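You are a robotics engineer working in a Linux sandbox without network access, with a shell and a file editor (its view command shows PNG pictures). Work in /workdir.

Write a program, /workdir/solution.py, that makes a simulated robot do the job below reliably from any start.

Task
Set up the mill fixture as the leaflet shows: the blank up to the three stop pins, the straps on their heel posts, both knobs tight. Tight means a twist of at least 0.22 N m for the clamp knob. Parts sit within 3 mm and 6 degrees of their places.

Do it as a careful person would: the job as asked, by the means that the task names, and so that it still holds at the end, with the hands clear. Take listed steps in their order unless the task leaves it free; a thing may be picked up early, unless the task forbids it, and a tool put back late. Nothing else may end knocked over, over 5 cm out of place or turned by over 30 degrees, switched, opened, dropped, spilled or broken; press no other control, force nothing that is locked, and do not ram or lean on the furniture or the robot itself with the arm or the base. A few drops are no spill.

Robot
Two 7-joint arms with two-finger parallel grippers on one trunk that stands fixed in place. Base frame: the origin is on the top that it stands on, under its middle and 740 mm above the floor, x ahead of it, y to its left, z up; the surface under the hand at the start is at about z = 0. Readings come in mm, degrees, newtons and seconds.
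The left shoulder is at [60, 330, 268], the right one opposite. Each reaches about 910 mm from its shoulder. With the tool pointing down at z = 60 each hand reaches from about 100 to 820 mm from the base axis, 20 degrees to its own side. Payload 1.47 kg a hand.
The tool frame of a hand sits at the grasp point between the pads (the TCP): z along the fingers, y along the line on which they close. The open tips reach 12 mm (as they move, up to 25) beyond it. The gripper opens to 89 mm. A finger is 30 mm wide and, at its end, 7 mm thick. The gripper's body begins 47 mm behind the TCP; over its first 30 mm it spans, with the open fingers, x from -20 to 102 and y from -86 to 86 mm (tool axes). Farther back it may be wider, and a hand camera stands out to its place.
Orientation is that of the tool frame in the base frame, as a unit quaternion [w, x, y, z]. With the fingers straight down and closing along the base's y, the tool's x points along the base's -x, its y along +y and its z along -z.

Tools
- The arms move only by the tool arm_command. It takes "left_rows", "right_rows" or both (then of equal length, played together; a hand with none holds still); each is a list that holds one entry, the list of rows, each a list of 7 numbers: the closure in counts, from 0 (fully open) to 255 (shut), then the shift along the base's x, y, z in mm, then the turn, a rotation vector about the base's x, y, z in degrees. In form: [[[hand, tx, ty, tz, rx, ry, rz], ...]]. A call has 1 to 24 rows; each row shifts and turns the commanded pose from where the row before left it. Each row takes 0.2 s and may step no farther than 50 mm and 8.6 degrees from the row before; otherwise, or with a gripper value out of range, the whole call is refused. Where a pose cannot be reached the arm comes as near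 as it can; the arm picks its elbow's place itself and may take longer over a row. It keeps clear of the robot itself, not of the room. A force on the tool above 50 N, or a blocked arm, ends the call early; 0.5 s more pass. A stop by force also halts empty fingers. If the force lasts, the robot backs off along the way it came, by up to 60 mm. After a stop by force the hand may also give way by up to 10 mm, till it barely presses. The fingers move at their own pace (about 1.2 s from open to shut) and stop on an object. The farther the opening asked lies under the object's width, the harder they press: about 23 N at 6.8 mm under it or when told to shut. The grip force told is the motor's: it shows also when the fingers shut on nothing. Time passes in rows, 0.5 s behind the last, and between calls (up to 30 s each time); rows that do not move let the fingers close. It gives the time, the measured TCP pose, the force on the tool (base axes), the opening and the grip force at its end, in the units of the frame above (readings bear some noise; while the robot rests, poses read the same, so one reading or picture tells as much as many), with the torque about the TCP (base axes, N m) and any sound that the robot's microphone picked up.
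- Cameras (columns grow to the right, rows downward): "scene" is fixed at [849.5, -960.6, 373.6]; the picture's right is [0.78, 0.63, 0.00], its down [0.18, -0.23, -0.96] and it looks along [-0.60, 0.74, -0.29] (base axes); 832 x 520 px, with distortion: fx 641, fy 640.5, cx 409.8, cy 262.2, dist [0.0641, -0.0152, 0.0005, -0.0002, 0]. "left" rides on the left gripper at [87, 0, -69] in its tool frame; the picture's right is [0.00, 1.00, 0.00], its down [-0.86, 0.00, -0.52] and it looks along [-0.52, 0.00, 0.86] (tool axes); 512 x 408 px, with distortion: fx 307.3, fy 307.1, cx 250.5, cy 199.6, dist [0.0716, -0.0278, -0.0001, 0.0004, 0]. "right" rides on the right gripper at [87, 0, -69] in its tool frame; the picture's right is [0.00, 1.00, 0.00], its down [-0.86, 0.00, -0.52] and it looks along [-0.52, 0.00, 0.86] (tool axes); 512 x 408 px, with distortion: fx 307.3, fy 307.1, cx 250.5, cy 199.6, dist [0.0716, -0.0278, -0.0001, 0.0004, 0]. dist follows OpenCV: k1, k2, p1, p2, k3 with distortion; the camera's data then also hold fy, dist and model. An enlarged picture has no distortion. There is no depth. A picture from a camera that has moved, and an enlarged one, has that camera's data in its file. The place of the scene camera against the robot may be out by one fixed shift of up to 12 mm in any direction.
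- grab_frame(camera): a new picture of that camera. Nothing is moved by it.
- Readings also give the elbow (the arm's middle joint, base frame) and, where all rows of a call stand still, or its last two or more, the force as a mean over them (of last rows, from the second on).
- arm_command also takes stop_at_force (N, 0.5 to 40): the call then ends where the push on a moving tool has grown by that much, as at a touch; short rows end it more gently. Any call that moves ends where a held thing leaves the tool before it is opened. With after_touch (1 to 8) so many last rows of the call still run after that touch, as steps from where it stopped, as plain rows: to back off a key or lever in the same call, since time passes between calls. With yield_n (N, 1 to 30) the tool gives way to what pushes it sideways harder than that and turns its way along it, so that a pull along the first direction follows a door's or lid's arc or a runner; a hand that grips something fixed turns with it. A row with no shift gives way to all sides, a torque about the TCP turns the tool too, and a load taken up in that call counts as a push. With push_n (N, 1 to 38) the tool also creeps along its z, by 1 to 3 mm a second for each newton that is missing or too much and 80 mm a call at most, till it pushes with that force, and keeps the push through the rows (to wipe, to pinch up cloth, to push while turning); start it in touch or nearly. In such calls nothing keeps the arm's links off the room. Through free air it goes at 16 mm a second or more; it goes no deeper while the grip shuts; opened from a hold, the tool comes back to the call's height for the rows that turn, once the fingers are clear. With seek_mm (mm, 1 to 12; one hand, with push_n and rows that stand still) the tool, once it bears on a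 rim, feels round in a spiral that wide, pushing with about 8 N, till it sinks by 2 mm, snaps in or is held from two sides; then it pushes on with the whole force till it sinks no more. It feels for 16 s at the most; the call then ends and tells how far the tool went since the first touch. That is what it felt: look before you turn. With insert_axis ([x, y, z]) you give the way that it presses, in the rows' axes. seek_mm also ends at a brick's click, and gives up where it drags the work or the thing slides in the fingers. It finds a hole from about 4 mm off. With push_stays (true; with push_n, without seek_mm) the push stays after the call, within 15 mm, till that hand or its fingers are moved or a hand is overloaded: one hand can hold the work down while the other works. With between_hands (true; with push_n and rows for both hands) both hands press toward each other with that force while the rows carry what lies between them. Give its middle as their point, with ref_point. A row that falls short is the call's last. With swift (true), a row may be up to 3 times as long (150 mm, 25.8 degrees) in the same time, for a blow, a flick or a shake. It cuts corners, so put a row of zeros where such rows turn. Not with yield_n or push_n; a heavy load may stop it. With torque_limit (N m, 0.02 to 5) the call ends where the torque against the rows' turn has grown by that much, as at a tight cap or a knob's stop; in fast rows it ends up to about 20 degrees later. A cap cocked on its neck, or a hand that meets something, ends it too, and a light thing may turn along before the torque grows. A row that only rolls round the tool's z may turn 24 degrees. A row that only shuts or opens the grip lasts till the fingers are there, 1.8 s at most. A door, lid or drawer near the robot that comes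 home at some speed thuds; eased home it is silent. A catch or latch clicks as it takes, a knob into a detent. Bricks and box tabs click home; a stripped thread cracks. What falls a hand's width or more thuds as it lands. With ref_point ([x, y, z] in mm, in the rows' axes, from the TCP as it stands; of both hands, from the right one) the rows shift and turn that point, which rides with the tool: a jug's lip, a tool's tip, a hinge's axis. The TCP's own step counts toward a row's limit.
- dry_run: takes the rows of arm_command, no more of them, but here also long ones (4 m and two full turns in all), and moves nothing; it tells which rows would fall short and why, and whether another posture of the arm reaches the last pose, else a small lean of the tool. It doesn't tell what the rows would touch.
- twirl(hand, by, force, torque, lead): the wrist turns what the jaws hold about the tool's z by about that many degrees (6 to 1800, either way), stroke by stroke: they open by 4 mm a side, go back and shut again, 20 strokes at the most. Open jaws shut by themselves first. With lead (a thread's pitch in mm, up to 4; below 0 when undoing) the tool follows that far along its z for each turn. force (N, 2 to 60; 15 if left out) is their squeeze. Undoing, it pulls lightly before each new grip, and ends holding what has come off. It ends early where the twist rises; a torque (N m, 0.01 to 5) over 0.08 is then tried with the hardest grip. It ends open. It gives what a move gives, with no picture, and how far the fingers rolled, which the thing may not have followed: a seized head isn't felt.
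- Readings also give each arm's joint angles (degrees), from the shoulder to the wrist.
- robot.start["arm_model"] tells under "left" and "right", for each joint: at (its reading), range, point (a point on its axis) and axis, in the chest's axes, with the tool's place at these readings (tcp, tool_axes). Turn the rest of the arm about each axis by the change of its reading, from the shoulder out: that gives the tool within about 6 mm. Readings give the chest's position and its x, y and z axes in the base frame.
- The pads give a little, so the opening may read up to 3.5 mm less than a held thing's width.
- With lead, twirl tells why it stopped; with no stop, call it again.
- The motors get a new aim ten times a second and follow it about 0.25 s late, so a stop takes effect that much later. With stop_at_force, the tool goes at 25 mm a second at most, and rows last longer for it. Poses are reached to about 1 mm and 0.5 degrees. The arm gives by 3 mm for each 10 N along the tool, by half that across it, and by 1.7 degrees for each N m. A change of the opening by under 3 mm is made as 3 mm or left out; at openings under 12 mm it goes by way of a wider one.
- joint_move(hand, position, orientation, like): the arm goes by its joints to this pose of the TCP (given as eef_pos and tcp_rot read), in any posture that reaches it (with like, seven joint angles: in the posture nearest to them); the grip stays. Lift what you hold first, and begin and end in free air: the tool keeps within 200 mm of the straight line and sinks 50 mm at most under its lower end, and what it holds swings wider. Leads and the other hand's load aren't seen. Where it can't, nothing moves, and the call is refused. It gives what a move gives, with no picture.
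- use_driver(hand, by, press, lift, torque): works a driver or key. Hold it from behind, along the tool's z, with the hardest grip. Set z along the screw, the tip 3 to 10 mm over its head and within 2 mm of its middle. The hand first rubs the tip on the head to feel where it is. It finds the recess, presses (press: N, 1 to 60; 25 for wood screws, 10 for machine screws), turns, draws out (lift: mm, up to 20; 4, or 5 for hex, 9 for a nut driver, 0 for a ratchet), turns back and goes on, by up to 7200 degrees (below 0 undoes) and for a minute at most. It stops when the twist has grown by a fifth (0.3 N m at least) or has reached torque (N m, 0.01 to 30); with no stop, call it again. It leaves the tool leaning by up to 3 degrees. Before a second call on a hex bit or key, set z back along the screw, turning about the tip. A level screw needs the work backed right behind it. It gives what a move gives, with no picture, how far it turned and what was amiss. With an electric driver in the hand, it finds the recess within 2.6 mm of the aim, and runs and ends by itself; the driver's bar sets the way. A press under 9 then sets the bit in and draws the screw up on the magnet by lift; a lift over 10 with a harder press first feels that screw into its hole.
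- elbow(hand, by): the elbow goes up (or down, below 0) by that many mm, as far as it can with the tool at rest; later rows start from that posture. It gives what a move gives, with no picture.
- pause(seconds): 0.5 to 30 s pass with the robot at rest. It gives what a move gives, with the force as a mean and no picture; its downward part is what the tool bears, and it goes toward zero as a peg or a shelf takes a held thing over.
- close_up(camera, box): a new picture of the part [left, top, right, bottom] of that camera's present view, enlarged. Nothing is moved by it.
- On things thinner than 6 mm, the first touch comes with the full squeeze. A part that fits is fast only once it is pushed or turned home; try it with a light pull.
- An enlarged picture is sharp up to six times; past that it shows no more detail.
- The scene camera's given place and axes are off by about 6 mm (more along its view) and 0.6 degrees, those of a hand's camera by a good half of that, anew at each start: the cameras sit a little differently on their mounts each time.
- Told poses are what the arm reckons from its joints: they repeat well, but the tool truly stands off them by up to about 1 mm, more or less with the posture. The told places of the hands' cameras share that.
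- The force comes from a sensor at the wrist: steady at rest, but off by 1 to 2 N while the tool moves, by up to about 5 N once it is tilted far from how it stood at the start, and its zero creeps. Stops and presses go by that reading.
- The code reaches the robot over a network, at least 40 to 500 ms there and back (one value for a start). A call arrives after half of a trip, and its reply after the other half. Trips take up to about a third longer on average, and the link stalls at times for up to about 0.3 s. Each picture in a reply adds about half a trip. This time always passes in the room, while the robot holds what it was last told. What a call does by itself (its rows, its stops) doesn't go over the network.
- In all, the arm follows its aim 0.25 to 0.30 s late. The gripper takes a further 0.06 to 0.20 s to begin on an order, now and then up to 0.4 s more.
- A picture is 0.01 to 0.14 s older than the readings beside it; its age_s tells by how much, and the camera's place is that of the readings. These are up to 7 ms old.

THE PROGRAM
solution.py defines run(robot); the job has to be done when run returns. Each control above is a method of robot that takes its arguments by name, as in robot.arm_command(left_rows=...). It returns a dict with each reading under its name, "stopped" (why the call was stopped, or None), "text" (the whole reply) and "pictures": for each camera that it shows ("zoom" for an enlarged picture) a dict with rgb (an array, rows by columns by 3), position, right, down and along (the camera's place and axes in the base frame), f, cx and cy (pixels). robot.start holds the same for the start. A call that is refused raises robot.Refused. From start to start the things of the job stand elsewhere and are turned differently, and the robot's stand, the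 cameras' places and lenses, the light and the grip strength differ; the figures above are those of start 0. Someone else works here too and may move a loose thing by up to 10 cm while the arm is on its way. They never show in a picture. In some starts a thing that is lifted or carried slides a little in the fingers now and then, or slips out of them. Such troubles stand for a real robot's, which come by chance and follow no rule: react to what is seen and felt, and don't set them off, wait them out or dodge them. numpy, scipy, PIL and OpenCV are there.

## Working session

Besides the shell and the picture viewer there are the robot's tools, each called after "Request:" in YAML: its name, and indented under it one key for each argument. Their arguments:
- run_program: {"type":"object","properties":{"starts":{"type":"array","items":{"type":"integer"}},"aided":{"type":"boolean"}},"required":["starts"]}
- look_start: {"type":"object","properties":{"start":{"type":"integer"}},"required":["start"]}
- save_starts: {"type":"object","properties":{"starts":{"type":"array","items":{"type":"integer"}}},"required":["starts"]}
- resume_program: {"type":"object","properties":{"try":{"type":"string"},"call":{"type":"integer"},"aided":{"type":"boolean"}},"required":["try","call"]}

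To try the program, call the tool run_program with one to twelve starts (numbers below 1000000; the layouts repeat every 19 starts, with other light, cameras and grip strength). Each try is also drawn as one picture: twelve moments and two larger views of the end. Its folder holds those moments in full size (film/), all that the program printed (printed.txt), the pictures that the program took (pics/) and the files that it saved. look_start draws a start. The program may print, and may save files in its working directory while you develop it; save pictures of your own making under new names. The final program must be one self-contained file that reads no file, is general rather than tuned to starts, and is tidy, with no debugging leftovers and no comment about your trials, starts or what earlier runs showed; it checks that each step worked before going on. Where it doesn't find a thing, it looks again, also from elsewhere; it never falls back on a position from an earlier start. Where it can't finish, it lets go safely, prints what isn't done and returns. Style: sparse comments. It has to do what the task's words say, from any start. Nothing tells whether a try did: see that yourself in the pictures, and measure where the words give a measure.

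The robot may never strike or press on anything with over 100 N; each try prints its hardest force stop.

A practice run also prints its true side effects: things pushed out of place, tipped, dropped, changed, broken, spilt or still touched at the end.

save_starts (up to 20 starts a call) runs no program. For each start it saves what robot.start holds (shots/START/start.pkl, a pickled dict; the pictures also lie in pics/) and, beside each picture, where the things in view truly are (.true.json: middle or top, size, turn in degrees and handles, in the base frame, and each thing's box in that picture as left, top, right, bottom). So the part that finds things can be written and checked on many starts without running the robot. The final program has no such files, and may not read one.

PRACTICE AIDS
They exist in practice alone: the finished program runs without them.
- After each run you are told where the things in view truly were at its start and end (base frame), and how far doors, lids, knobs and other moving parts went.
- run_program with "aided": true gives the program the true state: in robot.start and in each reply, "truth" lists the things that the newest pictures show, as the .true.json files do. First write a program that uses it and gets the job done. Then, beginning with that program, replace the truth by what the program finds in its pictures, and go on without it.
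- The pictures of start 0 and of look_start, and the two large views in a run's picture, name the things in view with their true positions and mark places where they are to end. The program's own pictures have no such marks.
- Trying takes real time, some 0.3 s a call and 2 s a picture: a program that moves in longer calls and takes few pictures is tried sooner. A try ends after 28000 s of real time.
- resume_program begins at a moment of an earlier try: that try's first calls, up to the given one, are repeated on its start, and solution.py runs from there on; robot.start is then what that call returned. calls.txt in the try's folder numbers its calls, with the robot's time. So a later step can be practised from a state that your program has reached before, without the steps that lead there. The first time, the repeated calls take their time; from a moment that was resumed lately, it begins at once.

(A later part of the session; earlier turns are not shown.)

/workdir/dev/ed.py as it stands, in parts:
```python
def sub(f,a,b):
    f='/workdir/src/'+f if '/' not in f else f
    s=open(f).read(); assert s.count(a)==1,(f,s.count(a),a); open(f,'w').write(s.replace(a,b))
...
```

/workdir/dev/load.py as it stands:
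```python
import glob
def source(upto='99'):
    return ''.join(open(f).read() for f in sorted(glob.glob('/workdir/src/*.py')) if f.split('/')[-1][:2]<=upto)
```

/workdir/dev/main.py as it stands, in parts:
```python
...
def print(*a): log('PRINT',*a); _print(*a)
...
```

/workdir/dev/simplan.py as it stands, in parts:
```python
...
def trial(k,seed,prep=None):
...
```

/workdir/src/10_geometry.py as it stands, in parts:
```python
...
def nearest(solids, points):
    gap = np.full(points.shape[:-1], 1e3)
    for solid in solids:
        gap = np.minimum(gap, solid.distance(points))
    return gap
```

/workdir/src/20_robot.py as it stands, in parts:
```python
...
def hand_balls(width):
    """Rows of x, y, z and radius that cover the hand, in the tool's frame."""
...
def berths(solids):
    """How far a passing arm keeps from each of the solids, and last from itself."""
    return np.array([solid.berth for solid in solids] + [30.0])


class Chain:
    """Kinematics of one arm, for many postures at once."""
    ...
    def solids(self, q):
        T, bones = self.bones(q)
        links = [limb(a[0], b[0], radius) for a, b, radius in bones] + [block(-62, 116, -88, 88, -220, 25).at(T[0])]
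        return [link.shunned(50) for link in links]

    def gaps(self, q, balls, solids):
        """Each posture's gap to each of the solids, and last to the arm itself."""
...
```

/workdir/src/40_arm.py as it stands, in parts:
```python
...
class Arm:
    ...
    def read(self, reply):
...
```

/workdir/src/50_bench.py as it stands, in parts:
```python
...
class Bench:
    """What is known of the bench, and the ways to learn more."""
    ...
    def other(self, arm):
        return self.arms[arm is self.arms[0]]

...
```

```bash
cd /workdir; cat src/60*.py src/70*.py
```

```text
# ---------------------------------------------------------------- planning a transfer

GAP = 9.0

Grasp = namedtuple("Grasp", "cost hold width")
# way: the line that the hand comes down along, per mm of height; posture: the arm's at its upper end
Stance = namedtuple("Stance", "cost index tool way posture")
Plan = namedtuple("Plan", "cost arm part grasp pick goals floor")


def lowest(kind, T):
    return apply(T, kind.shape.points)[:, 2].min()


def upright(T):
    return abs(T[2, 2]) > 0.9


def alike(kind, T):
    """The poses in which a part stands just as at T."""
    return np.array([T @ spin(Z, yaw) for yaw in (kind.turns if upright(T) else [0])])


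def grasps(kind, T, goal, floor):
    """Ways to take a part at T such that it can be set down as the goal stands, the fingertips above the floor."""
    shift = goal @ inverse(T)
    sinks = kind.shank and goal[2, 3] < floor - 5 and not upright(T)
    aside, bite = lattice(np.arange(-13, 14), np.arange(0.5, 10.1, 0.5)).T
    sides = (0,) if upright(T) and upright(goal) and 180 in kind.turns else (0, 180)
    found = []
    for (axis, width, along), side, tilt, early in product(kind.pinches, sides, (0, 15, -15, 30, -30, 45, -45, 60),
                                                           (0, 7) if sinks else (0,)):
        across, waist = T[:3, :3] @ axis, apply(T, (along, 0, kind.waist))
        frame = tool_frame(np.degrees(np.arctan2(-across[0], across[1])) + side, tilt)
        lean = np.degrees(np.arccos(np.clip(-shift[2, :3] @ frame[:, 2], -1, 1)))
        if abs(across[2]) > 0.2 or abs(goal[2, :3] @ axis) > 0.1 or lean > 62:
            continue
        tips = waist + np.add.outer((-15, 15), aside)[..., None] * frame[:, 0] + bite[:, None] * frame[:, 2]
        fits = (tips[..., 2] > lowest(kind, T) + 1.5) & (apply(shift, tips)[..., 2] > floor + 2.4 - early)
        depth = fits.all(0) * (np.minimum(bite, 15 - np.abs(aside)) - 0.02 * np.abs(aside))
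        k = depth.argmax()
        if depth[k] > 2:
            tool = pose(waist + frame @ (aside[k], 0, bite[k] - fingertip(width)), frame)
            cost = 0.4 * abs(tilt) + 0.5 * lean + 8 * max(7 - depth[k], 0) + early + 40 * (width > 60) + abs(along)
            found.append(Grasp(cost, inverse(tool) @ T, width))
    return sorted(found, key=lambda grasp: grasp.cost)


def releases(goals, grasp, floor):
    """The tool poses that set a part down at the goals, a little short where the fingertips need it."""
    tools = goals @ inverse(grasp.hold)
    tips = apply(tools[0], lattice((-15, 15), [0], [fingertip(grasp.width)]))
    return raised(tools, max(floor + 2 - tips[:, 2].min(), 0))


def stances(bench, arm, tools, width, part, T, slants=(0,)):
    """The ways to bring the hand down to one of the tool poses, at the part's pose T; the best first."""
    fixed = bench.fixed(arm) + [TABLE]
    solids = [solid for solid in fixed + bench.things(part) if solid.distance(tools[0, :3, 3]) < 300]
    balls = np.vstack([hand_balls(width), hand_balls(min(width + GAP, OPEN))])
    hands = np.einsum("nij,kj->nki", tools[:, :3, :3], balls[:, :3]) + tools[:, None, :3, 3]
    index = np.flatnonzero((nearest(solids, hands) - balls[:, 3]).min(1) > 0.6)
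    index, slant = np.repeat(index, len(slants)), np.tile(slants, len(index))
    ways = Z + np.tan(np.radians(slant))[:, None] * np.cross(tools[index, :3, 1], Z)
    outline = apply(T, part.kind.shape.points[::11])
    hurdles = [solid for solid in solids if solid is not TABLE]
    play, gap = min(nearest(hurdles, outline).min() - 0.5, 2), np.full(len(index), 1e3)
    for rise in (6, 14, 24, 36, 50, 65, 85):
        gap = np.minimum(gap, (nearest(solids, hands[index] + rise * ways[:, None]) - balls[:, 3]).min(1))
        free = (gap > 1.5) & (nearest(hurdles, outline + rise * ways[:, None]).min(1) > play)
        index, slant, ways, gap = index[free], slant[free], ways[free], gap[free]
    overs = tools[index]
    overs[:, :3, 3] += max(HOVER - min(lowest(part.kind, T), hand_bottom(tools[0], width)), 50) * ways
    k, high = arm.chain.postures(overs)
    if not len(k):
        return []
    index, slant, ways, gap = index[k], slant[k], ways[k], gap[k]
    low, reached = arm.chain.solve(tools[index], high)
    balls = hand_balls(width + GAP)
    room = np.minimum(arm.chain.gaps(high, balls, fixed), arm.chain.gaps(low, balls[balls[:, 3] > 20], fixed))
    eyes = tools[index] @ LENS[:, 3]
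    unseen = np.array([hidden(solids, outline + 4 * Z, eye[:3] + 12 * way).mean() for eye, way in zip(eyes, ways)])
    again = sum(15 + 45 * np.exp(-(norm(rotvec(tools[index, :3, :3] @ tool[:3, :3].T)) / 40) ** 2)
                for used, tool in bench.tried if used is arm and apart(tool, tools[0]) < 40)
    cost = (4 * np.maximum(7 - gap, 0) + 0.8 * np.maximum(berths(fixed) + 12 - room, 0).max(1) + 0.5 * np.abs(slant)
            + 40 * unseen + again + 0.4 * np.maximum(62 - high[:, 3], 0)
            + 0.15 * np.maximum(np.abs(high[:, 4]) - 50, 0) + 0.02 * np.abs(high[:, 6]))
    return [Stance(cost[k], index[k], tools[index[k]], ways[k], high[k])
            for k in np.argsort(cost) if reached[k] and room[k].min() > 2]


def reaches(arm, T):
    return norm(T[:2, 3] - arm.chain.shoulder[:2]) < 920


def picks(bench, arm, part, T, grasp):
    slants = (0, 30, -30, 55, -55) if lowest(part.kind, T) < 3 else (0,)
    return stances(bench, arm, alike(part.kind, T) @ inverse(grasp.hold), grasp.width, part, T, slants)


def within_reach(bench, part):
    return any(picks(bench, arm, part, part.T, grasp) for grasp in grasps(part.kind, part.T, part.T, 0)
               for arm in bench.arms if reaches(arm, part.T))


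def plan_transfer(bench, part, T, goals, floor, limit=np.inf):
    """The best way for one arm to take the part from T to one of the goals, at less than that cost; or None."""
    best = None
    for grasp, arm in product(grasps(part.kind, T, goals[0], floor), bench.arms):
        if grasp.cost >= limit or not (reaches(arm, T) and reaches(arm, goals[0])):
            continue
        tools = releases(goals, grasp, floor)
        if part.kind.shape is KNOB and floor and tools[0, 2, 2] > -0.999:
            continue
        for pick in picks(bench, arm, part, T, grasp)[:1]:
            if grasp.cost + pick.cost < limit:
                for place in stances(bench, arm, tools, grasp.width, part, goals[0])[:1]:
                    if grasp.cost + pick.cost + place.cost < limit:
                        limit = grasp.cost + pick.cost + place.cost
                        best = Plan(limit, arm, part, grasp, pick, goals, floor)
    return best


def free_spots(bench, part):
    """Places on the bench with room for a part and the fingers, those handy for both arms first."""
    spots = apply(bench.plate, lattice(np.arange(-350, 351, 25), np.arange(-200, 151, 25), [10]))
    room = nearest(bench.fixed(bench.arms[0]) + bench.arms[0].chain.column + bench.things(part), spots)
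    stretch = np.max([np.abs(norm(spots - arm.chain.shoulder * (1, 1, 0)) - 420) for arm in bench.arms], 0)
    worth = np.where(room > part.kind.shape.radius + 25, np.minimum(room, 110) * 3 - stretch, -np.inf)
    while worth.max() > -np.inf:
        spot = spots[worth.argmax()]
        worth[norm(spots - spot) < 80] = -np.inf
        yield spot[:2]


def plan_detour(bench, part, goals=None):
    """A transfer to a free spot, in a pose from which the part can go on to the goals; or None."""
    kind = part.kind
    if not within_reach(bench, part):
        return None
    now = pose(frame=part.T[:3, :3])
    ways = [now] + [spin(Z, 0)] * int(now[2, 2] < 0.9) + [spin(Y, 90)] * int(now[2, 2] < -0.9)
    for spot, way in product(list(free_spots(bench, part))[:8], ways):
        way = pose(-apply(way, kind.shape.middle) * (1, 1, 0) - lowest(kind, way) * Z) @ way
        for yaw in [0] if upright(way) and len(kind.turns) > 4 else range(0, 360, 45):
            stage = flat(*spot, yaw) @ way
            if apart(stage, part.T) > 20 or norm(rotvec(stage[:3, :3] @ now[:3, :3].T)) > 20:
                if goals is None or plan_transfer(bench, part, stage, goals, DECK, 120):
                    plan = plan_transfer(bench, part, part.T, alike(kind, stage), 0)
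                    if plan:
                        return plan
    return None


def plan_clearing(bench, part):
    """A transfer that takes away a loose neighbour which keeps the fingers from the part; or None."""
    near = sorted((other for other in bench.parts if other.kind.pinches and not other.seat
                   and 0 < norm(other.middle - part.middle) < 130), key=lambda other: norm(other.middle - part.middle))
    emptier = copy(bench)
    for count in range(1, len(near) + 1):
        emptier.parts = [other for other in bench.parts if other not in near[:count]]
        if within_reach(emptier, part):
            return next(filter(None, (plan_detour(bench, other) for other in near[:count][::-1])), None)
    return None


# ---------------------------------------------------------------- handling one part

class Transfer:
    """A part on its way in one hand; hold is its pose in the tool's frame."""

    def __init__(self, bench, plan):
        self.bench, self.arm, self.part, self.kind = bench, plan.arm, plan.part, plan.part.kind
        self.hold, self.width = plan.grasp.hold, plan.grasp.width
        self.held = False

    @property
    def T(self):
        return self.arm.tool @ self.hold

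    @property
    def grasp(self):
        return Grasp(0, self.hold, self.width)

    def lose(self, why):
        self.held = False
        self.bench.forget(self.part)
        raise Trouble(why)

    def check_grip(self):
        self.part.T = self.T
        if not -5 < self.arm.width - self.width < 3:
            self.lose(f"the {self.kind.name} is not in the fingers")

    def sight(self, tool):
        """Looks at the part anew; gives the tool's pose for taking it."""
        bench, part, before = self.bench, self.part, self.part.T
        if not bench.refit(self.arm.look(around(part.middle, self.kind.shape.radius + 10)), part):
            self.lose(f"the {self.kind.name} is no longer there")
        return part.T @ inverse(before) @ tool

    def take(self, stance):
        bench, arm, part = self.bench, self.arm, self.part
        arm.grip(self.width + GAP)
        if not bench.approach(arm, stance):
            raise Trouble(f"the arm found no way to the {self.kind.name}")
        arm.rest()
        tool = self.sight(stance.tool)
        rise = apply(part.T, self.kind.shape.points)[:, 2].max() + 6 - hand_bottom(tool, self.width + GAP)
        if not arm.move(pose(rise * arm.way) @ tool, still=2, stop_at_force=10):
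            raise Trouble(f"something is in the way to the {self.kind.name}")
        tool = self.sight(tool)
        arm.hone(pose(rise * arm.way) @ tool)
        if not arm.shift(-rise * arm.way, step=3, stop_at_force=7):
            if arm.tool[2, 3] > tool[2, 3] + 2:
                self.lose(f"the fingers met something beside the {self.kind.name}")
            arm.shift(0.8 * arm.way)
        arm.grip(0)
        arm.rest()
        self.hold, self.held = inverse(arm.tool) @ part.T, True
        self.check_grip()
        self.regard(resting=True)
        arm.shift(16 * arm.way, step=4)
        self.withdraw()
        self.check_grip()

    def regard(self, resting=False):
        """Sees how the part sits in the fingers; tells how far it has slid."""
        shape, before = self.kind.shape, self.T
        view = self.arm.look(apply(before, 1.5 * (shape.points - shape.middle) + shape.middle))
        screens = self.bench.screens(view, self.part.middle, shape.radius, self.part)
        axes, roll = view.tool[:3, :3], 0 if len(self.kind.turns) > 12 else 1
        T, quality = settle([view], shape, before, (2 if resting else 0.1, 1 if resting else 0.1, 0.2, 1, 1 + 3 * resting, roll),
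                            2 if resting else 0.5, screens, axes)
        if not resting:
            pivot = pose(apply(before, shape.middle), axes)
            poses = [pivot @ spin(Y, angle) @ inverse(pivot) @ before for angle in range(-30, 31, 5)]
            shifts = np.outer(np.arange(-14, 4, 0.4), Z)
            slid, better = locate(view, shape, poses, shifts, (1, 0.3, 4, 0.5, 4, roll), screens, axes)
            log('   regard',fmt(inverse(view.tool)@T),quality,fmt(inverse(view.tool)@slid),better)
            T = slid if better > quality + 0.12 else before
        self.hold = inverse(view.tool) @ T
        self.check_grip()
        return norm(apply(T, shape.points) - apply(before, shape.points)).max()

    def withdraw(self):
        self.arm.withdraw(lowest(self.kind, self.T) if self.held else HOVER)

    def carry(self, goals, floor):
        """Takes the part to above one of the goals; gives that one's index."""
        bench, arm = self.bench, self.arm
        for _ in range(3):
            tools = releases(goals, self.grasp, floor)
            load = np.insert(apply(self.hold, self.kind.shape.points[::9]), 3, 0, 1)
            for stance in stances(bench, arm, tools, self.width, self.part, goals[0])[:4]:
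                arrived = bench.approach(arm, stance, [load])
                self.check_grip()
                if arrived:
                    break
            else:
                break
            arm.rest()
            if self.regard() < 3:
                return stance.index
        raise Trouble(f"the {self.kind.name} cannot be brought to its place")

    def lower(self, goal):
        clear = self.arm.move(goal @ inverse(self.hold), still=2, stop_at_force=8)
        self.check_grip()
        if not clear:
            raise Trouble(f"the {self.kind.name} met something on its way down")

    def aim(self, place, entry):
        """Holds the part just above that pose on the plate; gives the pose on the bench."""
        bench, arm = self.bench, self.arm
        self.lower(raised(bench.plate @ place, entry + 10))
        self.regard()
        bench.refit_plate(arm.look(around(apply(bench.plate, place[:3, 3]), 55)))
        arm.hone(raised(bench.plate @ place, entry + 3) @ inverse(self.hold))
        return bench.plate @ place

    def press(self, goal, floor, force=6):
        """Lowers the part till it bears or the fingers near the floor; gives how far it is left short of that."""
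        tool = releases(goal[None], self.grasp, floor)[0]
        depth = min(self.T[2, 3] - goal[2, 3] + 3, hand_bottom(self.arm.tool, self.width) - floor - 1)
        self.arm.shift(-depth * Z, step=1.2, stop_at_force=force)
        self.check_grip()
        return self.arm.tool[2, 3] - tool[2, 3]

    def feel(self):
        """Feels round for the hole with the part's end."""
        self.arm.shift(np.zeros(3), still=3, push_n=10, seek_mm=4, insert_axis=[0, 0, -1])
        self.arm.aim = self.arm.told
        self.check_grip()

    def insert(self, place, entry):
        for _ in range(3):
            goal = self.aim(place, entry)
            short = self.press(goal, DECK)
            if short > 1.2:
                self.feel()
                short = self.press(goal, DECK, 12)
            if short < 2:
                return
        raise Trouble(f"the {self.kind.name} does not go home")

    def set_down(self, goals):
        goal = goals[self.carry(goals, 0)]
        self.lower(raised(goal, 6))
        self.press(goal, 0)
        self.let_go()
        self.part.T = raised(self.T, goal[2, 3] - self.T[2, 3])

    def put_aside(self):
        """Sets the part down on a free spot, in the way of resting that is nearest to how it hangs."""
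        rest = max(self.kind.rests, key=lambda rest: rest[2, :3] @ self.T[2, :3])
        for spot in free_spots(self.bench, self.part):
            goals = np.array([flat(*spot, yaw) @ rest for yaw in ANY])
            if stances(self.bench, self.arm, releases(goals, self.grasp, 0), self.width, self.part, goals[0]):
                return self.set_down(goals)
        raise Trouble(f"there is no room to set the {self.kind.name} down")

    def let_go(self):
        self.part.T, self.held = self.T, False
        self.arm.grip(self.width + GAP)
```

```bash
cd /workdir; cat src/80*.py; cat dev/simplan.py; cat dev/main.py dev/ed.py
```

```text
# ---------------------------------------------------------------- the job

PITCH = 1.25
TWIST = 0.32


class Job:
    def __init__(self, robot):
        self.bench = Bench(robot)
        self.transfer = None
        self.done = set()

    def choose(self, kind, places):
        """The best transfer of a loose part to one of the places, or else a step towards it."""
        bench = self.bench
        if bench.missing(kind):
            bench.search([kind], bench.last_seen)
        loose = [part for part in bench.parts if part.kind is kind and not part.seat]
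        if not loose:
            raise Stuck(f"no {kind.name} was found")
        goals = bench.plate @ places
        plans = list(filter(None, (plan_transfer(bench, part, part.T, goals, DECK) for part in loose)))
        if plans:
            return min(plans, key=lambda plan: plan.cost)
        for plan in chain((plan_detour(bench, part, goals) for part in loose), (plan_clearing(bench, part) for part in loose)):
            if plan:
                return plan
        raise Stuck(f"the {kind.name} cannot be taken where it lies")

    def bring(self, seat):
        """Brings a part to the seat and gives it, or None if it has only come a step nearer."""
        places = alike(seat.kind, seat.start @ seat.T)
        plan = self.choose(seat.kind, places)
        transfer = self.transfer = Transfer(self.bench, plan)
        transfer.take(plan.pick)
        if not plan.floor:
            return transfer.set_down(plan.goals)
        transfer.insert(places[transfer.carry(plan.goals, DECK)], seat.entry)
        if seat.kind.shape is KNOB:
            transfer.arm.roll(min(160 - transfer.arm.joints[6], 80), transfer.T[:3, 3], -1.2)
        transfer.let_go()
        transfer.part.seat = seat
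        return transfer.part

    def offset(self, arm, part):
        """How a part stands against its seat, along the plate's axes; it is forgotten if it is not seen there."""
        bench, kind, shape = self.bench, part.kind, part.kind.shape
        middle = apply(bench.plate @ part.seat.T, shape.middle)
        yaws = range(0, 72, 4) if shape is KNOB else range(-8, 9, 2) if shape is BLANK else [0]
        shifts = disc(16, 0.8) if shape is BLANK else np.outer(np.arange(-2, 14, 0.5), Z)
        free = (2, 2, 0, 0, 0, 2) if shape is BLANK else (0.4, 0.4, 2, 1, 1, 2 * (len(kind.turns) < 12))
        for _ in chain([None], bench.circle(arm, middle, 3)):
            view = arm.look(around(middle, max(shape.radius + 12, 40)))
            bench.refit_plate(view)
            home = bench.plate @ part.seat.T
            screens = bench.screens(view, middle, shape.radius + 10, part)
            T, quality = locate(view, shape, [home @ spin(Z, yaw) for yaw in yaws], shifts, free, screens)
            log('offset', part.seat.name, fmt(inverse(home) @ T), quality)
            if quality > 0.45:
                part.T = T
                return apply(inverse(bench.plate), T[:3, 3]) - part.seat.T[:3, 3]
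        bench.forget(part)
        raise Trouble(f"the {kind.name} is not seen in its place")

    def station(self, tools, width, part):
        """Brings an open hand down to one of the tool poses on the plate; gives its arm and that pose."""
        bench = self.bench
        options = [(arm, stance) for arm in bench.arms
                   for stance in stances(bench, arm, bench.plate @ tools, width, part, part.T)]
        for arm, stance in sorted(options, key=lambda option: option[1].cost + option[0].effort(option[1].posture) / 8)[:4]:
            arm.withdraw()
            arm.grip(width)
            if bench.approach(arm, stance) and arm.move(raised(stance.tool, 25), still=2, stop_at_force=7):
                bench.refit_plate(arm.look(around(part.middle, 60)))
                if arm.move(bench.plate @ tools[stance.index], still=2, stop_at_force=7):
                    return arm, bench.plate @ tools[stance.index]
        raise Trouble(f"the hand found no way to the {part.kind.name}")

    def push_home(self, blank):
        """Pushes the blank with one pad up to the side pins, and draws it along them to the end pin."""
        span = 76
        at = (5, span / 2 - 38, DECK + 8 + fingertip(span))
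        arm, _ = self.station(np.array([pose(at, tool_frame(yaw)) for yaw in (0, 180)]), span, blank)
        along, across = self.bench.plate[:3, :2].T
        arm.shift(24 * across, step=1.5, stop_at_force=5)
        arm.shift(3 * across)
        log('pushed', fmt(inverse(self.bench.plate) @ arm.tool), arm.force @ self.bench.plate[:3, :3])
        arm.shift(-13 * along, step=1)
        log('drawn', fmt(inverse(self.bench.plate) @ arm.tool), arm.force @ self.bench.plate[:3, :3])
        arm.shift(1.5 * along - 8 * across, step=3, still=2)
        if norm(self.offset(arm, blank)) > 1.5:
            raise Trouble("the blank is not up to the pins")

    def tighten(self, knob):
        """Runs the knob down, in strokes that the wrist has room for, till it takes the twist."""
        bench, span = self.bench, 50
        tools = np.array([pose(knob.seat.T[:3, 3] + 36 * Z, tool_frame(yaw)) for yaw in ANY])
        arm, tool = self.station(tools, span, knob)
        rolls = np.arange(-160, 161, 10)
        balls = hand_balls(span + 8)
        room = arm.chain.clearance(arm.joints + np.outer(rolls - arm.joints[6], np.eye(7)[6]), balls[balls[:, 3] > 15],
                                   bench.fixed(arm) + bench.other(arm).solids)
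        first = max(rolls[(room < 8) & (rolls < arm.joints[6])], default=-160) + 10
        stroke = float(min(rolls[(room < 8) & (rolls > arm.joints[6])], default=160) - 10 - first)
        log('stroke', first, stroke)
        for _ in range(int(3600 / max(stroke, 60))):
            arm.move(pose(tool[:3, 3], tool_frame(heading(arm.tool) + 180)))
            arm.roll(first - arm.joints[6], tool[:3, 3])
            arm.hone(pose(tool[:3, 3], tool_frame(heading(arm.tool) + 180)))
            tight = arm.twirl(stroke, PITCH, TWIST)
            log(fmt(inverse(bench.plate) @ arm.tool), arm.joints)
            if tight:
                break
        if self.offset(arm, knob)[2] > 1.5 or not tight:
            raise Trouble("the knob is not down tight")

    def finish(self, part):
        arm = self.transfer.arm
        if part.kind.shape is KNOB:
            self.tighten(part)
        elif part.kind.shape is BLANK:
            if part.seat.name not in self.done or norm(self.offset(arm, part)) > 1.5:
                self.done.discard(part.seat.name)
                self.push_home(part)
        elif norm(self.offset(arm, part)) > 2.5:
            part.seat = None
            raise Trouble(f"the {part.kind.name} is not home")
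        part.T = self.bench.plate @ part.seat.T

    def clear(self):
        """Leaves both hands empty and raised."""
        transfer = self.transfer
        for _ in range(2):
            if transfer and transfer.held:
                try:
                    transfer.withdraw()
                    transfer.put_aside()
                except Trouble as trouble:
                    print(trouble)
        for arm in self.bench.arms:
            arm.withdraw()

    def fill(self, seat):
        self.bench.tried.clear()
        for _ in range(10):
            try:
                part = next((part for part in self.bench.parts if part.seat is seat), None) or self.bring(seat)
                if part:
                    self.finish(part)
                    self.done.add(seat.name)
                    return
            except Trouble as trouble:
                print(f"{seat.name}: {trouble}")
            finally:
                self.clear()
        raise Stuck(f"gave up on the {seat.name}")

    def work(self):
        bench = self.bench
        bench.get_bearings()
        for arm in bench.arms[::-1]:
            bench.calibrate(arm)
        bench.search(KINDS)
        self.assemble()

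    def assemble(self):
        blank = next(seat for seat in SEATS if seat.kind.shape is BLANK)
        for seat in SEATS:
            if seat.name == "knob 1":
                self.fill(blank)
            self.fill(seat)
        for arm in self.bench.arms:
            arm.shift(max(200 - arm.tool[2, 3], 0) * Z)


def run(robot):
    job = Job(robot)
    try:
        job.work()
    except (Trouble, Stuck, robot.Refused) as trouble:
        print(trouble)
    left = [seat.name for seat in SEATS if seat.name not in job.done]
    print("Not done: " + ", ".join(left) if left else "The fixture is set up.")
# offline kinematic stand-in for the robot: tests planning and routing only
exec(open('/workdir/dev/offline.py').read()); exec(open('/workdir/dev/hooks.py').read())
NAMES={'stop pin':'pin','heel post':'post','aluminium blank':'blank','strap clamp':'strap','height puck':'puck','clamp knob':'knob','pin rack':'rack'}
class Fake:
    class Refused(Exception): pass
    def __init__(s,k):
        s.start=pickle.load(open(f'/workdir/shots/{k%19}/start.pkl','rb')); s.q={a:PARK.copy() for a in ('left','right')}; s.w={a:OPEN for a in s.q}
        s.ch={a:Chain(s.start['arm_model'][a],np.array(s.start['chest position'],float)) for a in s.q}; s.start.update(s.reply()); s.worst=(99,''); s.n=0; s.swing=0
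    def reply(s,text=''):
        r={'stopped':None,'text':text}
        for a in s.q:
            T=s.ch[a].forward(s.q[a])[0][0]
            r.update({a+'_eef_pos':T[:3,3],a+'_tcp_rot':np.roll(Rotation.from_matrix(T[:3,:3]).as_quat(),1),a+'_joint angles':s.q[a].copy(),a+'_gripper_width':s.w[a],a+'_wrist_force':np.zeros(3),a+'_moment':np.zeros(3)})
        return r
    def check(s,a,q,what):
        b=s.bench; arm=b.arms[a=='right']; o=b.other(arm); balls=hand_balls(s.w[a])
        g=s.ch[a].gaps(q,balls[balls[:,3]>10],b.furniture()[:-3]+o.solids)
        if g.min()<s.worst[0]: s.worst=(round(g.min()),what,int(g.min(0).argmin()))
    def joint_move(s,hand,like,**k):
        s.check(hand,np.linspace(s.q[hand],like,12),'joint'); s.swing+=np.abs(s.q[hand]-like)[:6].max(); s.q[hand]=np.array(like); s.n+=1; return s.reply()
    def pause(s,**k): return s.reply()
    def arm_command(s,**k):
        a='left' if 'left_rows' in k else 'right'; rows=np.array(k[a+'_rows'][0]); s.w[a]=OPEN-rows[-1,0]*.3495 if rows[-1,0]<250 else s.job.transfer.width
        if np.abs(rows[:,1:]).max()>0:
            T=s.ch[a].forward(s.q[a])[0][0]; d=rows[:,1:].sum(0); G=pose(T[:3,3]+d[:3],Rotation.from_rotvec(d[3:],degrees=True).as_matrix()@T[:3,:3])
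            q,ok=s.ch[a].solve(G[None],s.q[a][None],12); s.check(a,q,'line'); s.q[a]=q[0]
        return s.reply()
def layout(k):
    d=sorted(x for x in glob.glob('/workdir/runs/*/bench.pkl') if int(x.split('start')[1].split('/')[0].split('_')[0])%19==k%19)[-1]
    P,L,le,parts=pickle.load(open(d,'rb')); parts=[Part(KIND[n],T) for n,T in parts if norm(T[:2,3])>40]
    for p in parts:
        if abs(lowest(p.kind,p.T))<4: p.T=raised(p.T,-lowest(p.kind,p.T) if not upright(p.T) else -p.T[2,3])
    for t in truth(k):
        n=NAMES.get(t['name'])
        if n and sum(p.kind.name==n for p in parts)<KIND[n].count and all(norm(p.middle[:2]-t['centre'][:2])>20 for p in parts if p.kind.name==n): parts.append(Part(KIND[n],flat(*t['centre'][:2],t['yaw'])))
    return P,L,parts
def sight(s,tool): return tool
Transfer.sight=sight; Transfer.regard=lambda s,resting=False:(s.check_grip(),0)[1]
Arm.look=lambda s,*a,**k:None; Bench.refit_plate=lambda s,v:None; Job.offset=lambda s,a,p:np.zeros(3); Arm.twirl=lambda s,*a:True
Arm.hone=lambda s,g:s.move(g); Transfer.press=lambda s,goal,floor,force=6:(s.arm.move(releases(goal[None],s.grasp,floor)[0]),s.check_grip(),0)[2]
Bench.search=lambda s,*a:None
def shake(b,rng,share,far=100):
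    for p in b.parts:
        if p.kind.pinches and rng.random()<share:
            for _ in range(50):
                T=pose(turn(Z,rng.uniform(0,360))@X*rng.uniform(.5*far,far))@pose(p.middle)@spin(Z,rng.uniform(-20,20))@pose(-p.middle)@p.T
                if nearest(b.things(p)+b.fixed(b.arms[0])+b.arms[0].chain.column,apply(T,p.kind.shape.points)).min()>8: p.T=T; break
def trial(k,seed,prep=None):
    r=Fake(k); job=r.job=Job(r); b=r.bench=job.bench; b.plate,b.leaflet,b.parts=layout(k); notes=[]
    if prep: prep(b,np.random.default_rng(seed*100+k))
    elif seed: shake(b,np.random.default_rng(seed*100+k),0.7)
    globals()['print']=lambda *a:notes.append(str(a[0])); ch=job.choose
    def choose(kind,places):
        p=ch(kind,places)
        if not p.floor or p.cost>95: notes.append(f'{p.part.kind.name}:{"" if p.floor else "aside"}{p.cost:.0f}')
        return p
    job.choose=choose; t0=time.time()
    for seat in SEATS:
        try: job.fill(seat)
        except Stuck as e:
            loose=[p for p in b.parts if p.kind is seat.kind and not p.seat]
            notes.append(f'STUCK {e} '+' '.join(fmt(p) for p in loose))
            if loose: loose[0].seat=seat; loose[0].T=b.plate@seat.T
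    _b.print(k,seed,'t%.0f'%(time.time()-t0),'swing %.0f'%r.swing,r.worst,'; '.join(dict.fromkeys(notes)),flush=True); return job
if __name__=='__main__' and len(sys.argv)>2:
    for seed in eval(sys.argv[2]):
        for k in eval(sys.argv[1]): trial(k,seed)
import sys,pickle; sys.path.insert(0,'/workdir/dev')
import load; exec(load.source('80')); exec(open('/workdir/dev/hooks.py').read()); exec(open('/workdir/dev/quick.py').read())
trace(Transfer,'take','press','feel','set_down','put_aside'); trace(Job,'fill'); trace(Bench,'search','identify')
_settle=settle
def _refit(f):
    def g(self,view,part,*a):
        b=part.T; r=f(self,view,part,*a); log('refit',fmt(part),'moved %.1f'%norm(b[:3,3]-part.T[:3,3]),r); return r
    return g
Bench.refit=_refit(Bench.refit)
_print=print
def print(*a): log('PRINT',*a); _print(*a)
_run=run
QUICK=globals().get('QUICK',False)
def _work(self):
    b=self.bench; k=int(os.getcwd().split('start')[-1])
    if QUICK and glob.glob(f'/workdir/runs/*_start{k}/bench.pkl'): quick(b)
    else:
        b.get_bearings()
        for arm in b.arms[::-1]: b.calibrate(arm)
        b.search(KINDS)
        pickle.dump((b.plate,b.leaflet,[a.lens_error for a in b.arms],[(p.kind.name,p.T) for p in b.parts]),open('bench.pkl','wb'))
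    for p in b.parts: log(fmt(p))
    self.assemble()
Job.work=_work
def run(robot): _run(Spy(robot))
def sub(f,a,b):
    f='/workdir/src/'+f if '/' not in f else f
    s=open(f).read(); assert s.count(a)==1,(f,s.count(a),a); open(f,'w').write(s.replace(a,b))
def between(f,a,b,new):
    f='/workdir/src/'+f if '/' not in f else f
    s=open(f).read(); assert s.count(a)==1,(f,s.count(a),a); i=s.index(a); j=s.index(b,i+1) if b else len(s)
    open(f,'w').write(s[:i]+new+s[j:])
```

```bash
cd /workdir; cat dev/offline.py dev/hooks.py dev/load.py dev/quick.py; python3 - <<'E'
exec(open('/workdir/dev/ed.py').read())
sub('60_planning.py',"free = (gap > 1.5) & (nearest(hurdles, outline + rise * ways[:, None]).min(1) > play)","free = (gap > 1.5) & ((slant == 0) | (nearest(hurdles, outline + rise * ways[:, None]).min(1) > play))")
E
cd tmp; cat > dbg1.py <<'E'
import sys; sys.argv=['x']
exec(open('/workdir/dev/simplan.py').read())
import cProfile,pstats
_mw=Bench.make_way
def mw(s,arm,way):
    q0=arm.joints.copy(); _mw(s,arm,way); o=s.other(arm)
    _b.print('  make_way',arm.side,q0.round(),'->',arm.joints.round(),'room %.0f'%o.chain.gaps(way,hand_balls(OPEN),arm.solids[3:])[:,:-1].min())
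Bench.make_way=mw
_r=Chain.route
def r(s,a,b,balls,solids):
    t=time.time(); p=_r(s,a,b,balls,solids)
    g=s.gaps(np.array([a,b]),balls,solids)
    _b.print('  route',a.round(),b.round(),None if p is None else len(p),'%.1fs'%(time.time()-t),(g-berths(solids)).argmin(1),(g-berths(solids)).min(1).round()); return p
Chain.route=r
cProfile.run('trial(1,0)','prof'); pstats.Stats('prof').sort_stats('cumtime').print_stats(25)
E
timeout 500 python3 dbg1.py 2>&1 | cut -c1-220
```

```text
import sys,json,glob,pickle,time; sys.path.insert(0,'/workdir/dev')
import load; exec(load.source())
np.set_printoptions(precision=1,suppress=True,linewidth=170)
def pic(f):
    p=json.load(open(f[:-4]+'.json')); p['rgb']=cv2.imread(f)[:,:,::-1]; return p
def zooms(d): return sorted(glob.glob(d+'/pics/*_zoom.png'),key=lambda f:int(f.split('/')[-1].split('_')[0]))
def mont(ims,cols,out='/workdir/tmp/m.png',scale=1):
    h=max(i.shape[0] for i in ims); w=max(i.shape[1] for i in ims)
    M=np.zeros((-(-len(ims)//cols)*h,cols*w,3),np.uint8)
    for k,i in enumerate(ims):
        if i.ndim==2: i=np.dstack([i]*3)
        M[k//cols*h:k//cols*h+i.shape[0],k%cols*w:k%cols*w+i.shape[1]]=np.clip(i,0,255)[:,:,::-1]
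    if scale!=1: M=cv2.resize(M,None,fx=scale,fy=scale,interpolation=cv2.INTER_AREA)
    cv2.imwrite(out,M)
def label(im,t,p=(4,16),c=(255,0,255),s=.5):
    cv2.putText(im,str(t),(int(p[0]),int(p[1])),0,s,c,1); return im
def dots(im,uv,c=(0,255,0),r=1):
    for u in np.reshape(uv,(-1,2)): cv2.circle(im,(int(round(np.clip(u[0],-1e4,1e4))),int(round(np.clip(u[1],-1e4,1e4)))),r,c,-1)
    return im
def truth(i):
    seen={}
    for c in ('scene','left','right'):
        for t in json.load(open(f'/workdir/shots/{i%19}/pics/000_{c}.true.json'))['things']: seen[(t['name'],tuple(t['centre']))]=t
    return list(seen.values())
def overlay(view,shape,T,c=(0,255,0),im=None,n=200,r=0):
    im=np.ascontiguousarray(view.rgb.astype(np.uint8)) if im is None else im
    p,nn=shape.edges(T,view,n)
    return dots(im,view.project(apply(T,p)),c,r)
class R_: pass
def mk(d):
    k=int(d.split('start')[1]); r=R_(); r.start=pickle.load(open(f'/workdir/shots/{k%19}/start.pkl','rb'))
    b=Bench(r); b.plate,b.leaflet,le,parts=pickle.load(open(d+'/bench.pkl','rb'))
    b.parts=[Part(KIND[n],T) for n,T in parts if norm(T[:2,3])>40]; return k,b
import time as _t, pickle as _p, functools as _f, builtins as _b
np.set_printoptions(precision=1,suppress=True,linewidth=170)
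_log=open('log.txt','w'); _t0=_t.time(); _c0=_t.process_time(); _state={'n':0,'z':0,'t':0}
def log(*a): _b.print('[%d z%d t%.0f r%.0f]'%(_state['n'],_state['z'],_state['t'],_t.time()-_t0),*a,file=_log,flush=True)
class Spy:
    def __init__(s,r): s._r=r; s.start=r.start; s.Refused=r.Refused
    def __getattr__(s,k):
        f=getattr(s._r,k)
        def g(**kw):
            q0=_state.get('q',[0,0])[kw.get('hand')=='right']
            try: r=f(**kw)
            except s._r.Refused as e:
                _state['n']+=1; log('REFUSED',k,str(e)[:300],np.round(kw.get('position',0)),np.round(kw.get('like',0)),'from',_state.get('q')); raise
            _state['n']+=1; _state['t']=r.get('time',_state['t'])
            if 'left_joint angles' in r: _state['q']=[np.round(r[a+'_joint angles']).astype(int).tolist() for a in ('left','right')]
            if k=='joint_move':
                q=np.array(r[kw['hand']+'_joint angles'])
                if r.get('stopped') or np.abs(q-kw['like']).max()>12: log('  posture',kw['hand'],q.round(),'like',np.round(kw['like']),'from',q0,'other',_state['q'][kw['hand']=='left'])
            if k=='close_up': _state['z']+=1
            if r.get('stopped'): log('  stopped',k,str(r['stopped']).split('; the commanded')[0].replace('the force on the tool changed by as much as was asked','touch')[:200])
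            if k=='twirl' or 'seek_mm' in kw or 'sound' in r['text'] or 'out of reach' in r['text'] or 'fall short' in r['text']:
                log('  text',k,' | '.join(l for l in r['text'].split('\n') if not any(w in l for w in ('eef_pos','tcp_rot','joint angles','elbow:','chest','joints allow','moment:','wrist_force','time:','grasp_force')))[:600])
            return r
        return g
def fmt(v):
    if isinstance(v,np.ndarray) and v.shape==(4,4):
        return '<%.1f %.1f %.1f y%.1f z(%.2f %.2f %.2f)>'%(*v[:3,3],heading(v),*v[:3,2])
    if isinstance(v,np.ndarray): return np.array2string(v,precision=1) if v.size<13 else 'arr%s'%(v.shape,)
    if isinstance(v,Kind): return v.name
    if isinstance(v,Part): return v.kind.name+fmt(v.T)
    if isinstance(v,Arm): return v.side
    if isinstance(v,Seat): return v.name
    if isinstance(v,Stance): return 'st%.0f'%v.cost+fmt(v.tool)
    if isinstance(v,(float,np.floating)): return '%.2f'%v
    if isinstance(v,(tuple,list)): return '('+', '.join(fmt(x) for x in v)+')' if len(v)<8 else 'list%d'%len(v)
    if isinstance(v,(str,int,bool,np.bool_)) or v is None: return str(v)
    return type(v).__name__
def trace(owner,*names):
    for name in names:
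        def wrap(f,name=name):
            @_f.wraps(f)
            def g(*a,**k):
                try: r=f(*a,**k)
                except Trouble as e: log(name,*[fmt(x) for x in a[owner is not None:]],'TROUBLE',e); raise
                log(name,*[fmt(x) for x in a[owner is not None:]],'->',fmt(r)); return r
            return g
        if owner is None: globals()[name]=wrap(globals()[name])
        else: setattr(owner,name,wrap(getattr(owner,name)))
import glob
def source(upto='99'):
    return ''.join(open(f).read() for f in sorted(glob.glob('/workdir/src/*.py')) if f.split('/')[-1][:2]<=upto)
import os,glob
def quick(b):
    k=int(os.getcwd().split('start')[-1])
    f=sorted(glob.glob(f'/workdir/runs/*_start{k}/bench.pkl'))[-1]
    for arm in b.arms: arm.shift(max(420 - arm.tool[2, 3], 0) * Z)
    for arm in b.arms + b.arms[:1]:
        arm.travel(PARK, b.furniture() + [TABLE] + b.other(arm).solids)
    b.plate,b.leaflet,le,parts=pickle.load(open(f,'rb'))[:4]
    for a,e in zip(b.arms,le): a.lens_error=e; a.look()
    b.parts=[Part(KIND[n],T) for n,T in parts if norm(T[:2,3])>40]
    for p in b.parts:
        if abs(lowest(p.kind,p.T))<4: p.T=raised(p.T,-lowest(p.kind,p.T) if not upright(p.T) else -p.T[2,3])
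def restore(b,done):
    k=int(os.getcwd().split('start')[-1].split('_')[0])
    f=sorted(glob.glob(f'/workdir/runs/*_start{k}/bench.pkl'))[-1]
    b.plate,b.leaflet,le,parts=pickle.load(open(f,'rb'))[:4]
    for a,e in zip(b.arms,le): a.lens_error=e; a.opening=a.width; a.look()
    b.parts=[Part(KIND[n],T) for n,T in parts if norm(T[:2,3])>40]
    for seat,at in zip(SEATS,done):
        p=min([p for p in b.parts if p.kind is seat.kind and not p.seat],key=lambda p:norm(p.middle[:2]-at) if at else 0)
        p.T=b.plate@seat.T; p.seat=seat
  make_way right [  0. -50.   0. 120.   0. 110.   0.] -> [  0. -50.   0. 120.   0. 110.   0.] room 397
  route [  0. -50.   0. 120.   0. 110.   0.] [-37. -14.   0. 146.   0.  48.  -7.] 1 0.0s [26 13] [47. 23.]
  make_way right [  0. -50.   0. 120.   0. 110.   0.] -> [  0. -50.   0. 120.   0. 110.   0.] room 409
  route [-37. -14.   0. 146.   0.  48.  -7.] [  14.  -21.   -0.  152.   -0.   49. -121.] 1 0.0s [13 13] [6. 6.]
  make_way right [  0. -50.   0. 120.   0. 110.   0.] -> [  0. -50.   0. 120.   0. 110.   0.] room 410
  route [  14.  -19.   -1.  154.   -0.   45. -121.] [-5. 34. -0. 84.  0. 62. 10.] 1 0.0s [13 13] [ 6. 23.]
  make_way right [  0. -50.   0. 120.   0. 110.   0.] -> [  0. -50.   0. 120.   0. 110.   0.] room 382
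  route [-5. 34. -0. 84.  0. 62. 10.] [ 20. -18.  -0. 150.  -0.  48. -70.] 1 0.0s [13 13] [6. 6.]
  make_way right [  0. -50.   0. 120.   0. 110.   0.] -> [  0. -50.   0. 120.   0. 110.   0.] room 410
  route [ 20. -16.  -0. 152.  -0.  45. -70.] [-4. 28.  0. 93. -0. 59. -4.] 1 0.0s [13 13] [ 6. 23.]
  make_way right [  0. -50.   0. 120.   0. 110.   0.] -> [  0. -50.   0. 120.   0. 110.   0.] room 372
  route [-4. 28.  0. 93. -0. 59. -4.] [ 27. -22.  -0. 153.  -0.  49.  27.] 1 0.0s [13 13] [6. 6.]
  make_way right [  0. -50.   0. 120.   0. 110.   0.] -> [  0. -50.   0. 120.   0. 110.   0.] room 379
  route [ 27. -20.  -0. 155.  -0.  45.  27.] [  4.  35.   1.  84.  -1.  61. -59.] 1 0.0s [13 13] [ 8. 11.]
  make_way right [  0. -50.   0. 120.   0. 110.   0.] -> [  0. -50.   0. 120.   0. 110.   0.] room 410
  route [  4.  35.   1.  84.  -1.  61. -59.] [ 20. -27.   0. 160.   0.  47.  66.] 1 0.0s [13 13] [6. 6.]
  make_way right [  0. -50.   0. 120.   0. 110.   0.] -> [  0. -50.   0. 120.   0. 110.   0.] room 384
  route [ 20. -27.   0. 160.   0.  46.  66.] [  23.  -24.   -1.  158.   -0.   46. -112.] 1 0.0s [13 13] [12. 14.]
  make_way right [  0. -50.   0. 120.   0. 110.   0.] -> [  0. -50.   0. 120.   0. 110.   0.] room 410
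  route [  22.  -18.   -1.  155.   -0.   43. -113.] [-19.  23.   0. 100.  -0.  57.  -4.] 1 0.0s [13 13] [-2. 23.]
  make_way right [  0. -50.   0. 120.   0. 110.   0.] -> [  0. -50.   0. 120.   0. 110.   0.] room 410
  route [-19.  23.   0. 100.  -0.  57.  -4.] [  8. -16.  -0. 148.  -0.  48.  53.] 1 0.0s [13 13] [6. 6.]
  make_way right [  0. -50.   0. 120.   0. 110.   0.] -> [  0. -50.   0. 120.   0. 110.   0.] room 411
  route [  8. -14.  -0. 149.  -0.  45.  53.] [ 12.   8.  -0. 121.   0.  51.  12.] 1 0.0s [13 13] [ 6. 23.]
  make_way right [  0. -50.   0. 120.   0. 110.   0.] -> [  0. -50.   0. 120.   0. 110.   0.] room 301
  route [ 12.   8.  -0. 121.   0.  51.  12.] [ 39. -32.  -1. 160.  -1.  52. -96.] 1 0.0s [13 13] [6. 6.]
  route [ 39. -30.  -1. 162.  -1.  48. -96.] [  0. -50.   0. 120.   0. 110.   0.] 1 0.0s [13 26] [ 6. 47.]
  make_way left [ 39. -30.  -1. 162.  -1.  48. -96.] -> [  0. -50.   0. 120.   0. 110.   0.] room 120
  route [  0. -50.   0. 120.   0. 110.   0.] [ 53.  16.  -0. 114.   0.  50.  32.] 2 0.4s [ 7 13] [-39.   8.]
  route [  0. -50.   0. 120.   0. 110.   0.] [-30. -50.   0. 120.   0. 110.   0.] 1 0.0s [26 26] [47. 47.]
  make_way left [  0. -50.   0. 120.   0. 110.   0.] -> [-30. -50.   0. 120.   0. 110.   0.] room 90
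  route [ 53.  16.  -0. 114.   0.  50.  32.] [61. 50. -0. 59.  0. 71. 16.] 1 0.0s [13 13] [6. 6.]
  make_way left [-30. -50.   0. 120.   0. 110.   0.] -> [-30. -50.   0. 120.   0. 110.   0.] room -7
  route [61. 50. -0. 59.  0. 71. 16.] [ 88.  -1.  -0. 135.  -0.  46.  41.] 2 0.7s [13 18] [  6. -18.]
  make_way left [-30. -50.   0. 120.   0. 110.   0.] -> [-30. -50.   0. 120.   0. 110.   0.] room 27
  route [ 88.  -1.  -0. 135.  -0.  46.  41.] [ 65.  22.  -0. 104.   0.  53.  19.] 2 0.5s [18 13] [-18.   6.]
  make_way left [-30. -50.   0. 120.   0. 110.   0.] -> [-30. -50.   0. 120.   0. 110.   0.] room 82
  route [ 65.  22.  -0. 104.   0.  53.  19.] [ 73.  -7.  -0. 141.  -0.  46.   3.] 1 0.0s [13 13] [ 7. 14.]
  make_way left [-30. -50.   0. 120.   0. 110.   0.] -> [-30. -50.   0. 120.   0. 110.   0.] room 87
  route [ 73.  -7.  -0. 141.  -0.  46.   3.] [ 64.  22.   0. 103.  -0.  56. -17.] 1 0.0s [13 13] [ 6. 15.]
  make_way left [-30. -50.   0. 120.   0. 110.   0.] -> [-30. -50.   0. 120.   0. 110.   0.] room 101
  route [ 67.  23.  -2. 104.   1.  53.  62.] [ 66.  22.  -1. 103.   1.  55.  79.] 1 0.0s [13 13] [ 7. 20.]
  make_way right [  59.   23.    6.  104.   -3.   53. -148.] -> [  59.   23.    6.  104.   -3.   53. -148.] room -70
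  route [-30. -50.   0. 120.   0. 110.   0.] [ 86.  -3.   0. 136.   0.  46. -20.] None 4.0s [25 22] [  1. -25.]
  make_way left [-30. -50.   0. 120.   0. 110.   0.] -> [-30. -50.   0. 120.   0. 110.   0.] room 63
  route [  59.   23.    6.  104.   -3.   53. -148.] [ 83. -41.   0. 167.   0.  53.  10.] 1 0.0s [13  3] [ 5. -4.]
  make_way left [-30. -50.   0. 120.   0. 110.   0.] -> [-30. -50.   0. 120.   0. 110.   0.] room 29
  route [ 83. -41.   0. 167.   0.  53.  10.] [61. 49. -0. 59.  0. 72. 16.] 2 0.5s [ 3 13] [-0. 15.]
  make_way right [63. 49. -3. 61.  2. 70. 95.] -> [63. 49. -3. 61.  2. 70. 95.] room -112
  route [-30. -50.   0. 120.   0. 110.   0.] [ 11. -19.   0. 151.  -0.  47.  -4.] 2 0.5s [26 25] [  47. -162.]
  make_way right [63. 49. -3. 61.  2. 70. 95.] -> [63. 49. -3. 61.  2. 70. 95.] room -111
  route [ 11. -17.  -0. 152.  -0.  44.  -7.] [  8.  13.   0. 114.  -0.  53.  -6.] 2 0.5s [25 25] [-161.  -82.]
  make_way right [63. 49. -3. 61.  2. 70. 95.] -> [63. 49. -3. 61.  2. 70. 95.] room -109
  route [  8.  13.   0. 114.  -0.  53.  -6.] [ 25. -40.  -0. 165.  -0.  55. -20.] 3 4.7s [25 25] [ -82. -101.]
1 0 t39 swing 1556 (-112, 'joint', 21) knob 2: the arm found no way to the knob
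Wed Dec 30 09:19:24 2026    prof

         6767424 function calls (6763884 primitive calls) in 39.461 seconds

   Ordered by: cumulative time
   List reduced from 447 to 25 due to restriction <25>

   ncalls  tottime  percall  cumtime  percall filename:lineno(function)
        1    0.000    0.000   39.463   39.463 {built-in method builtins.exec}
        1    0.000    0.000   39.463   39.463 <string>:1(<module>)
        1    0.000    0.000   39.463   39.463 <string>:48(trial)
       11    0.000    0.000   39.444    3.586 <string>:1573(fill)
       12    0.000    0.000   37.367    3.114 <string>:1460(bring)
      172    0.229    0.001   24.261    0.141 <string>:1159(stances)
       12    0.000    0.000   22.346    1.862 <string>:53(choose)
       12    0.000    0.000   22.345    1.862 <string>:1443(choose)
       30    0.000    0.000   22.345    0.745 <string>:1452(<genexpr>)
       18    0.004    0.000   22.345    1.241 <string>:1209(plan_transfer)
      104    0.003    0.000   17.908    0.172 <string>:1199(picks)
    96118   17.781    0.000   17.781    0.000 <string>:104(distance)
      779    1.388    0.002   14.065    0.018 <string>:293(gaps)
       26    0.000    0.000   13.378    0.515 <string>:906(approach)
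       26    0.001    0.000   13.378    0.515 <string>:898(travel)
       28    0.001    0.000   12.548    0.448 <string>:740(travel)
       28    0.002    0.000   12.111    0.433 /workdir/tmp/dbg1.py:10(r)
       28    0.010    0.000   12.001    0.429 <string>:315(route)
      131    0.034    0.000   11.902    0.091 <string>:319(free)
     3531    0.234    0.000   11.831    0.003 <string>:158(nearest)
       11    0.001    0.000    7.605    0.691 <string>:1352(carry)
       12    0.001    0.000    6.921    0.577 <string>:1305(take)
      390    0.744    0.002    5.824    0.015 <string>:242(solve)
     2983    0.110    0.000    5.768    0.002 <string>:151(hidden)
    66473    2.967    0.000    5.655    0.000 <string>:110(hides)
```

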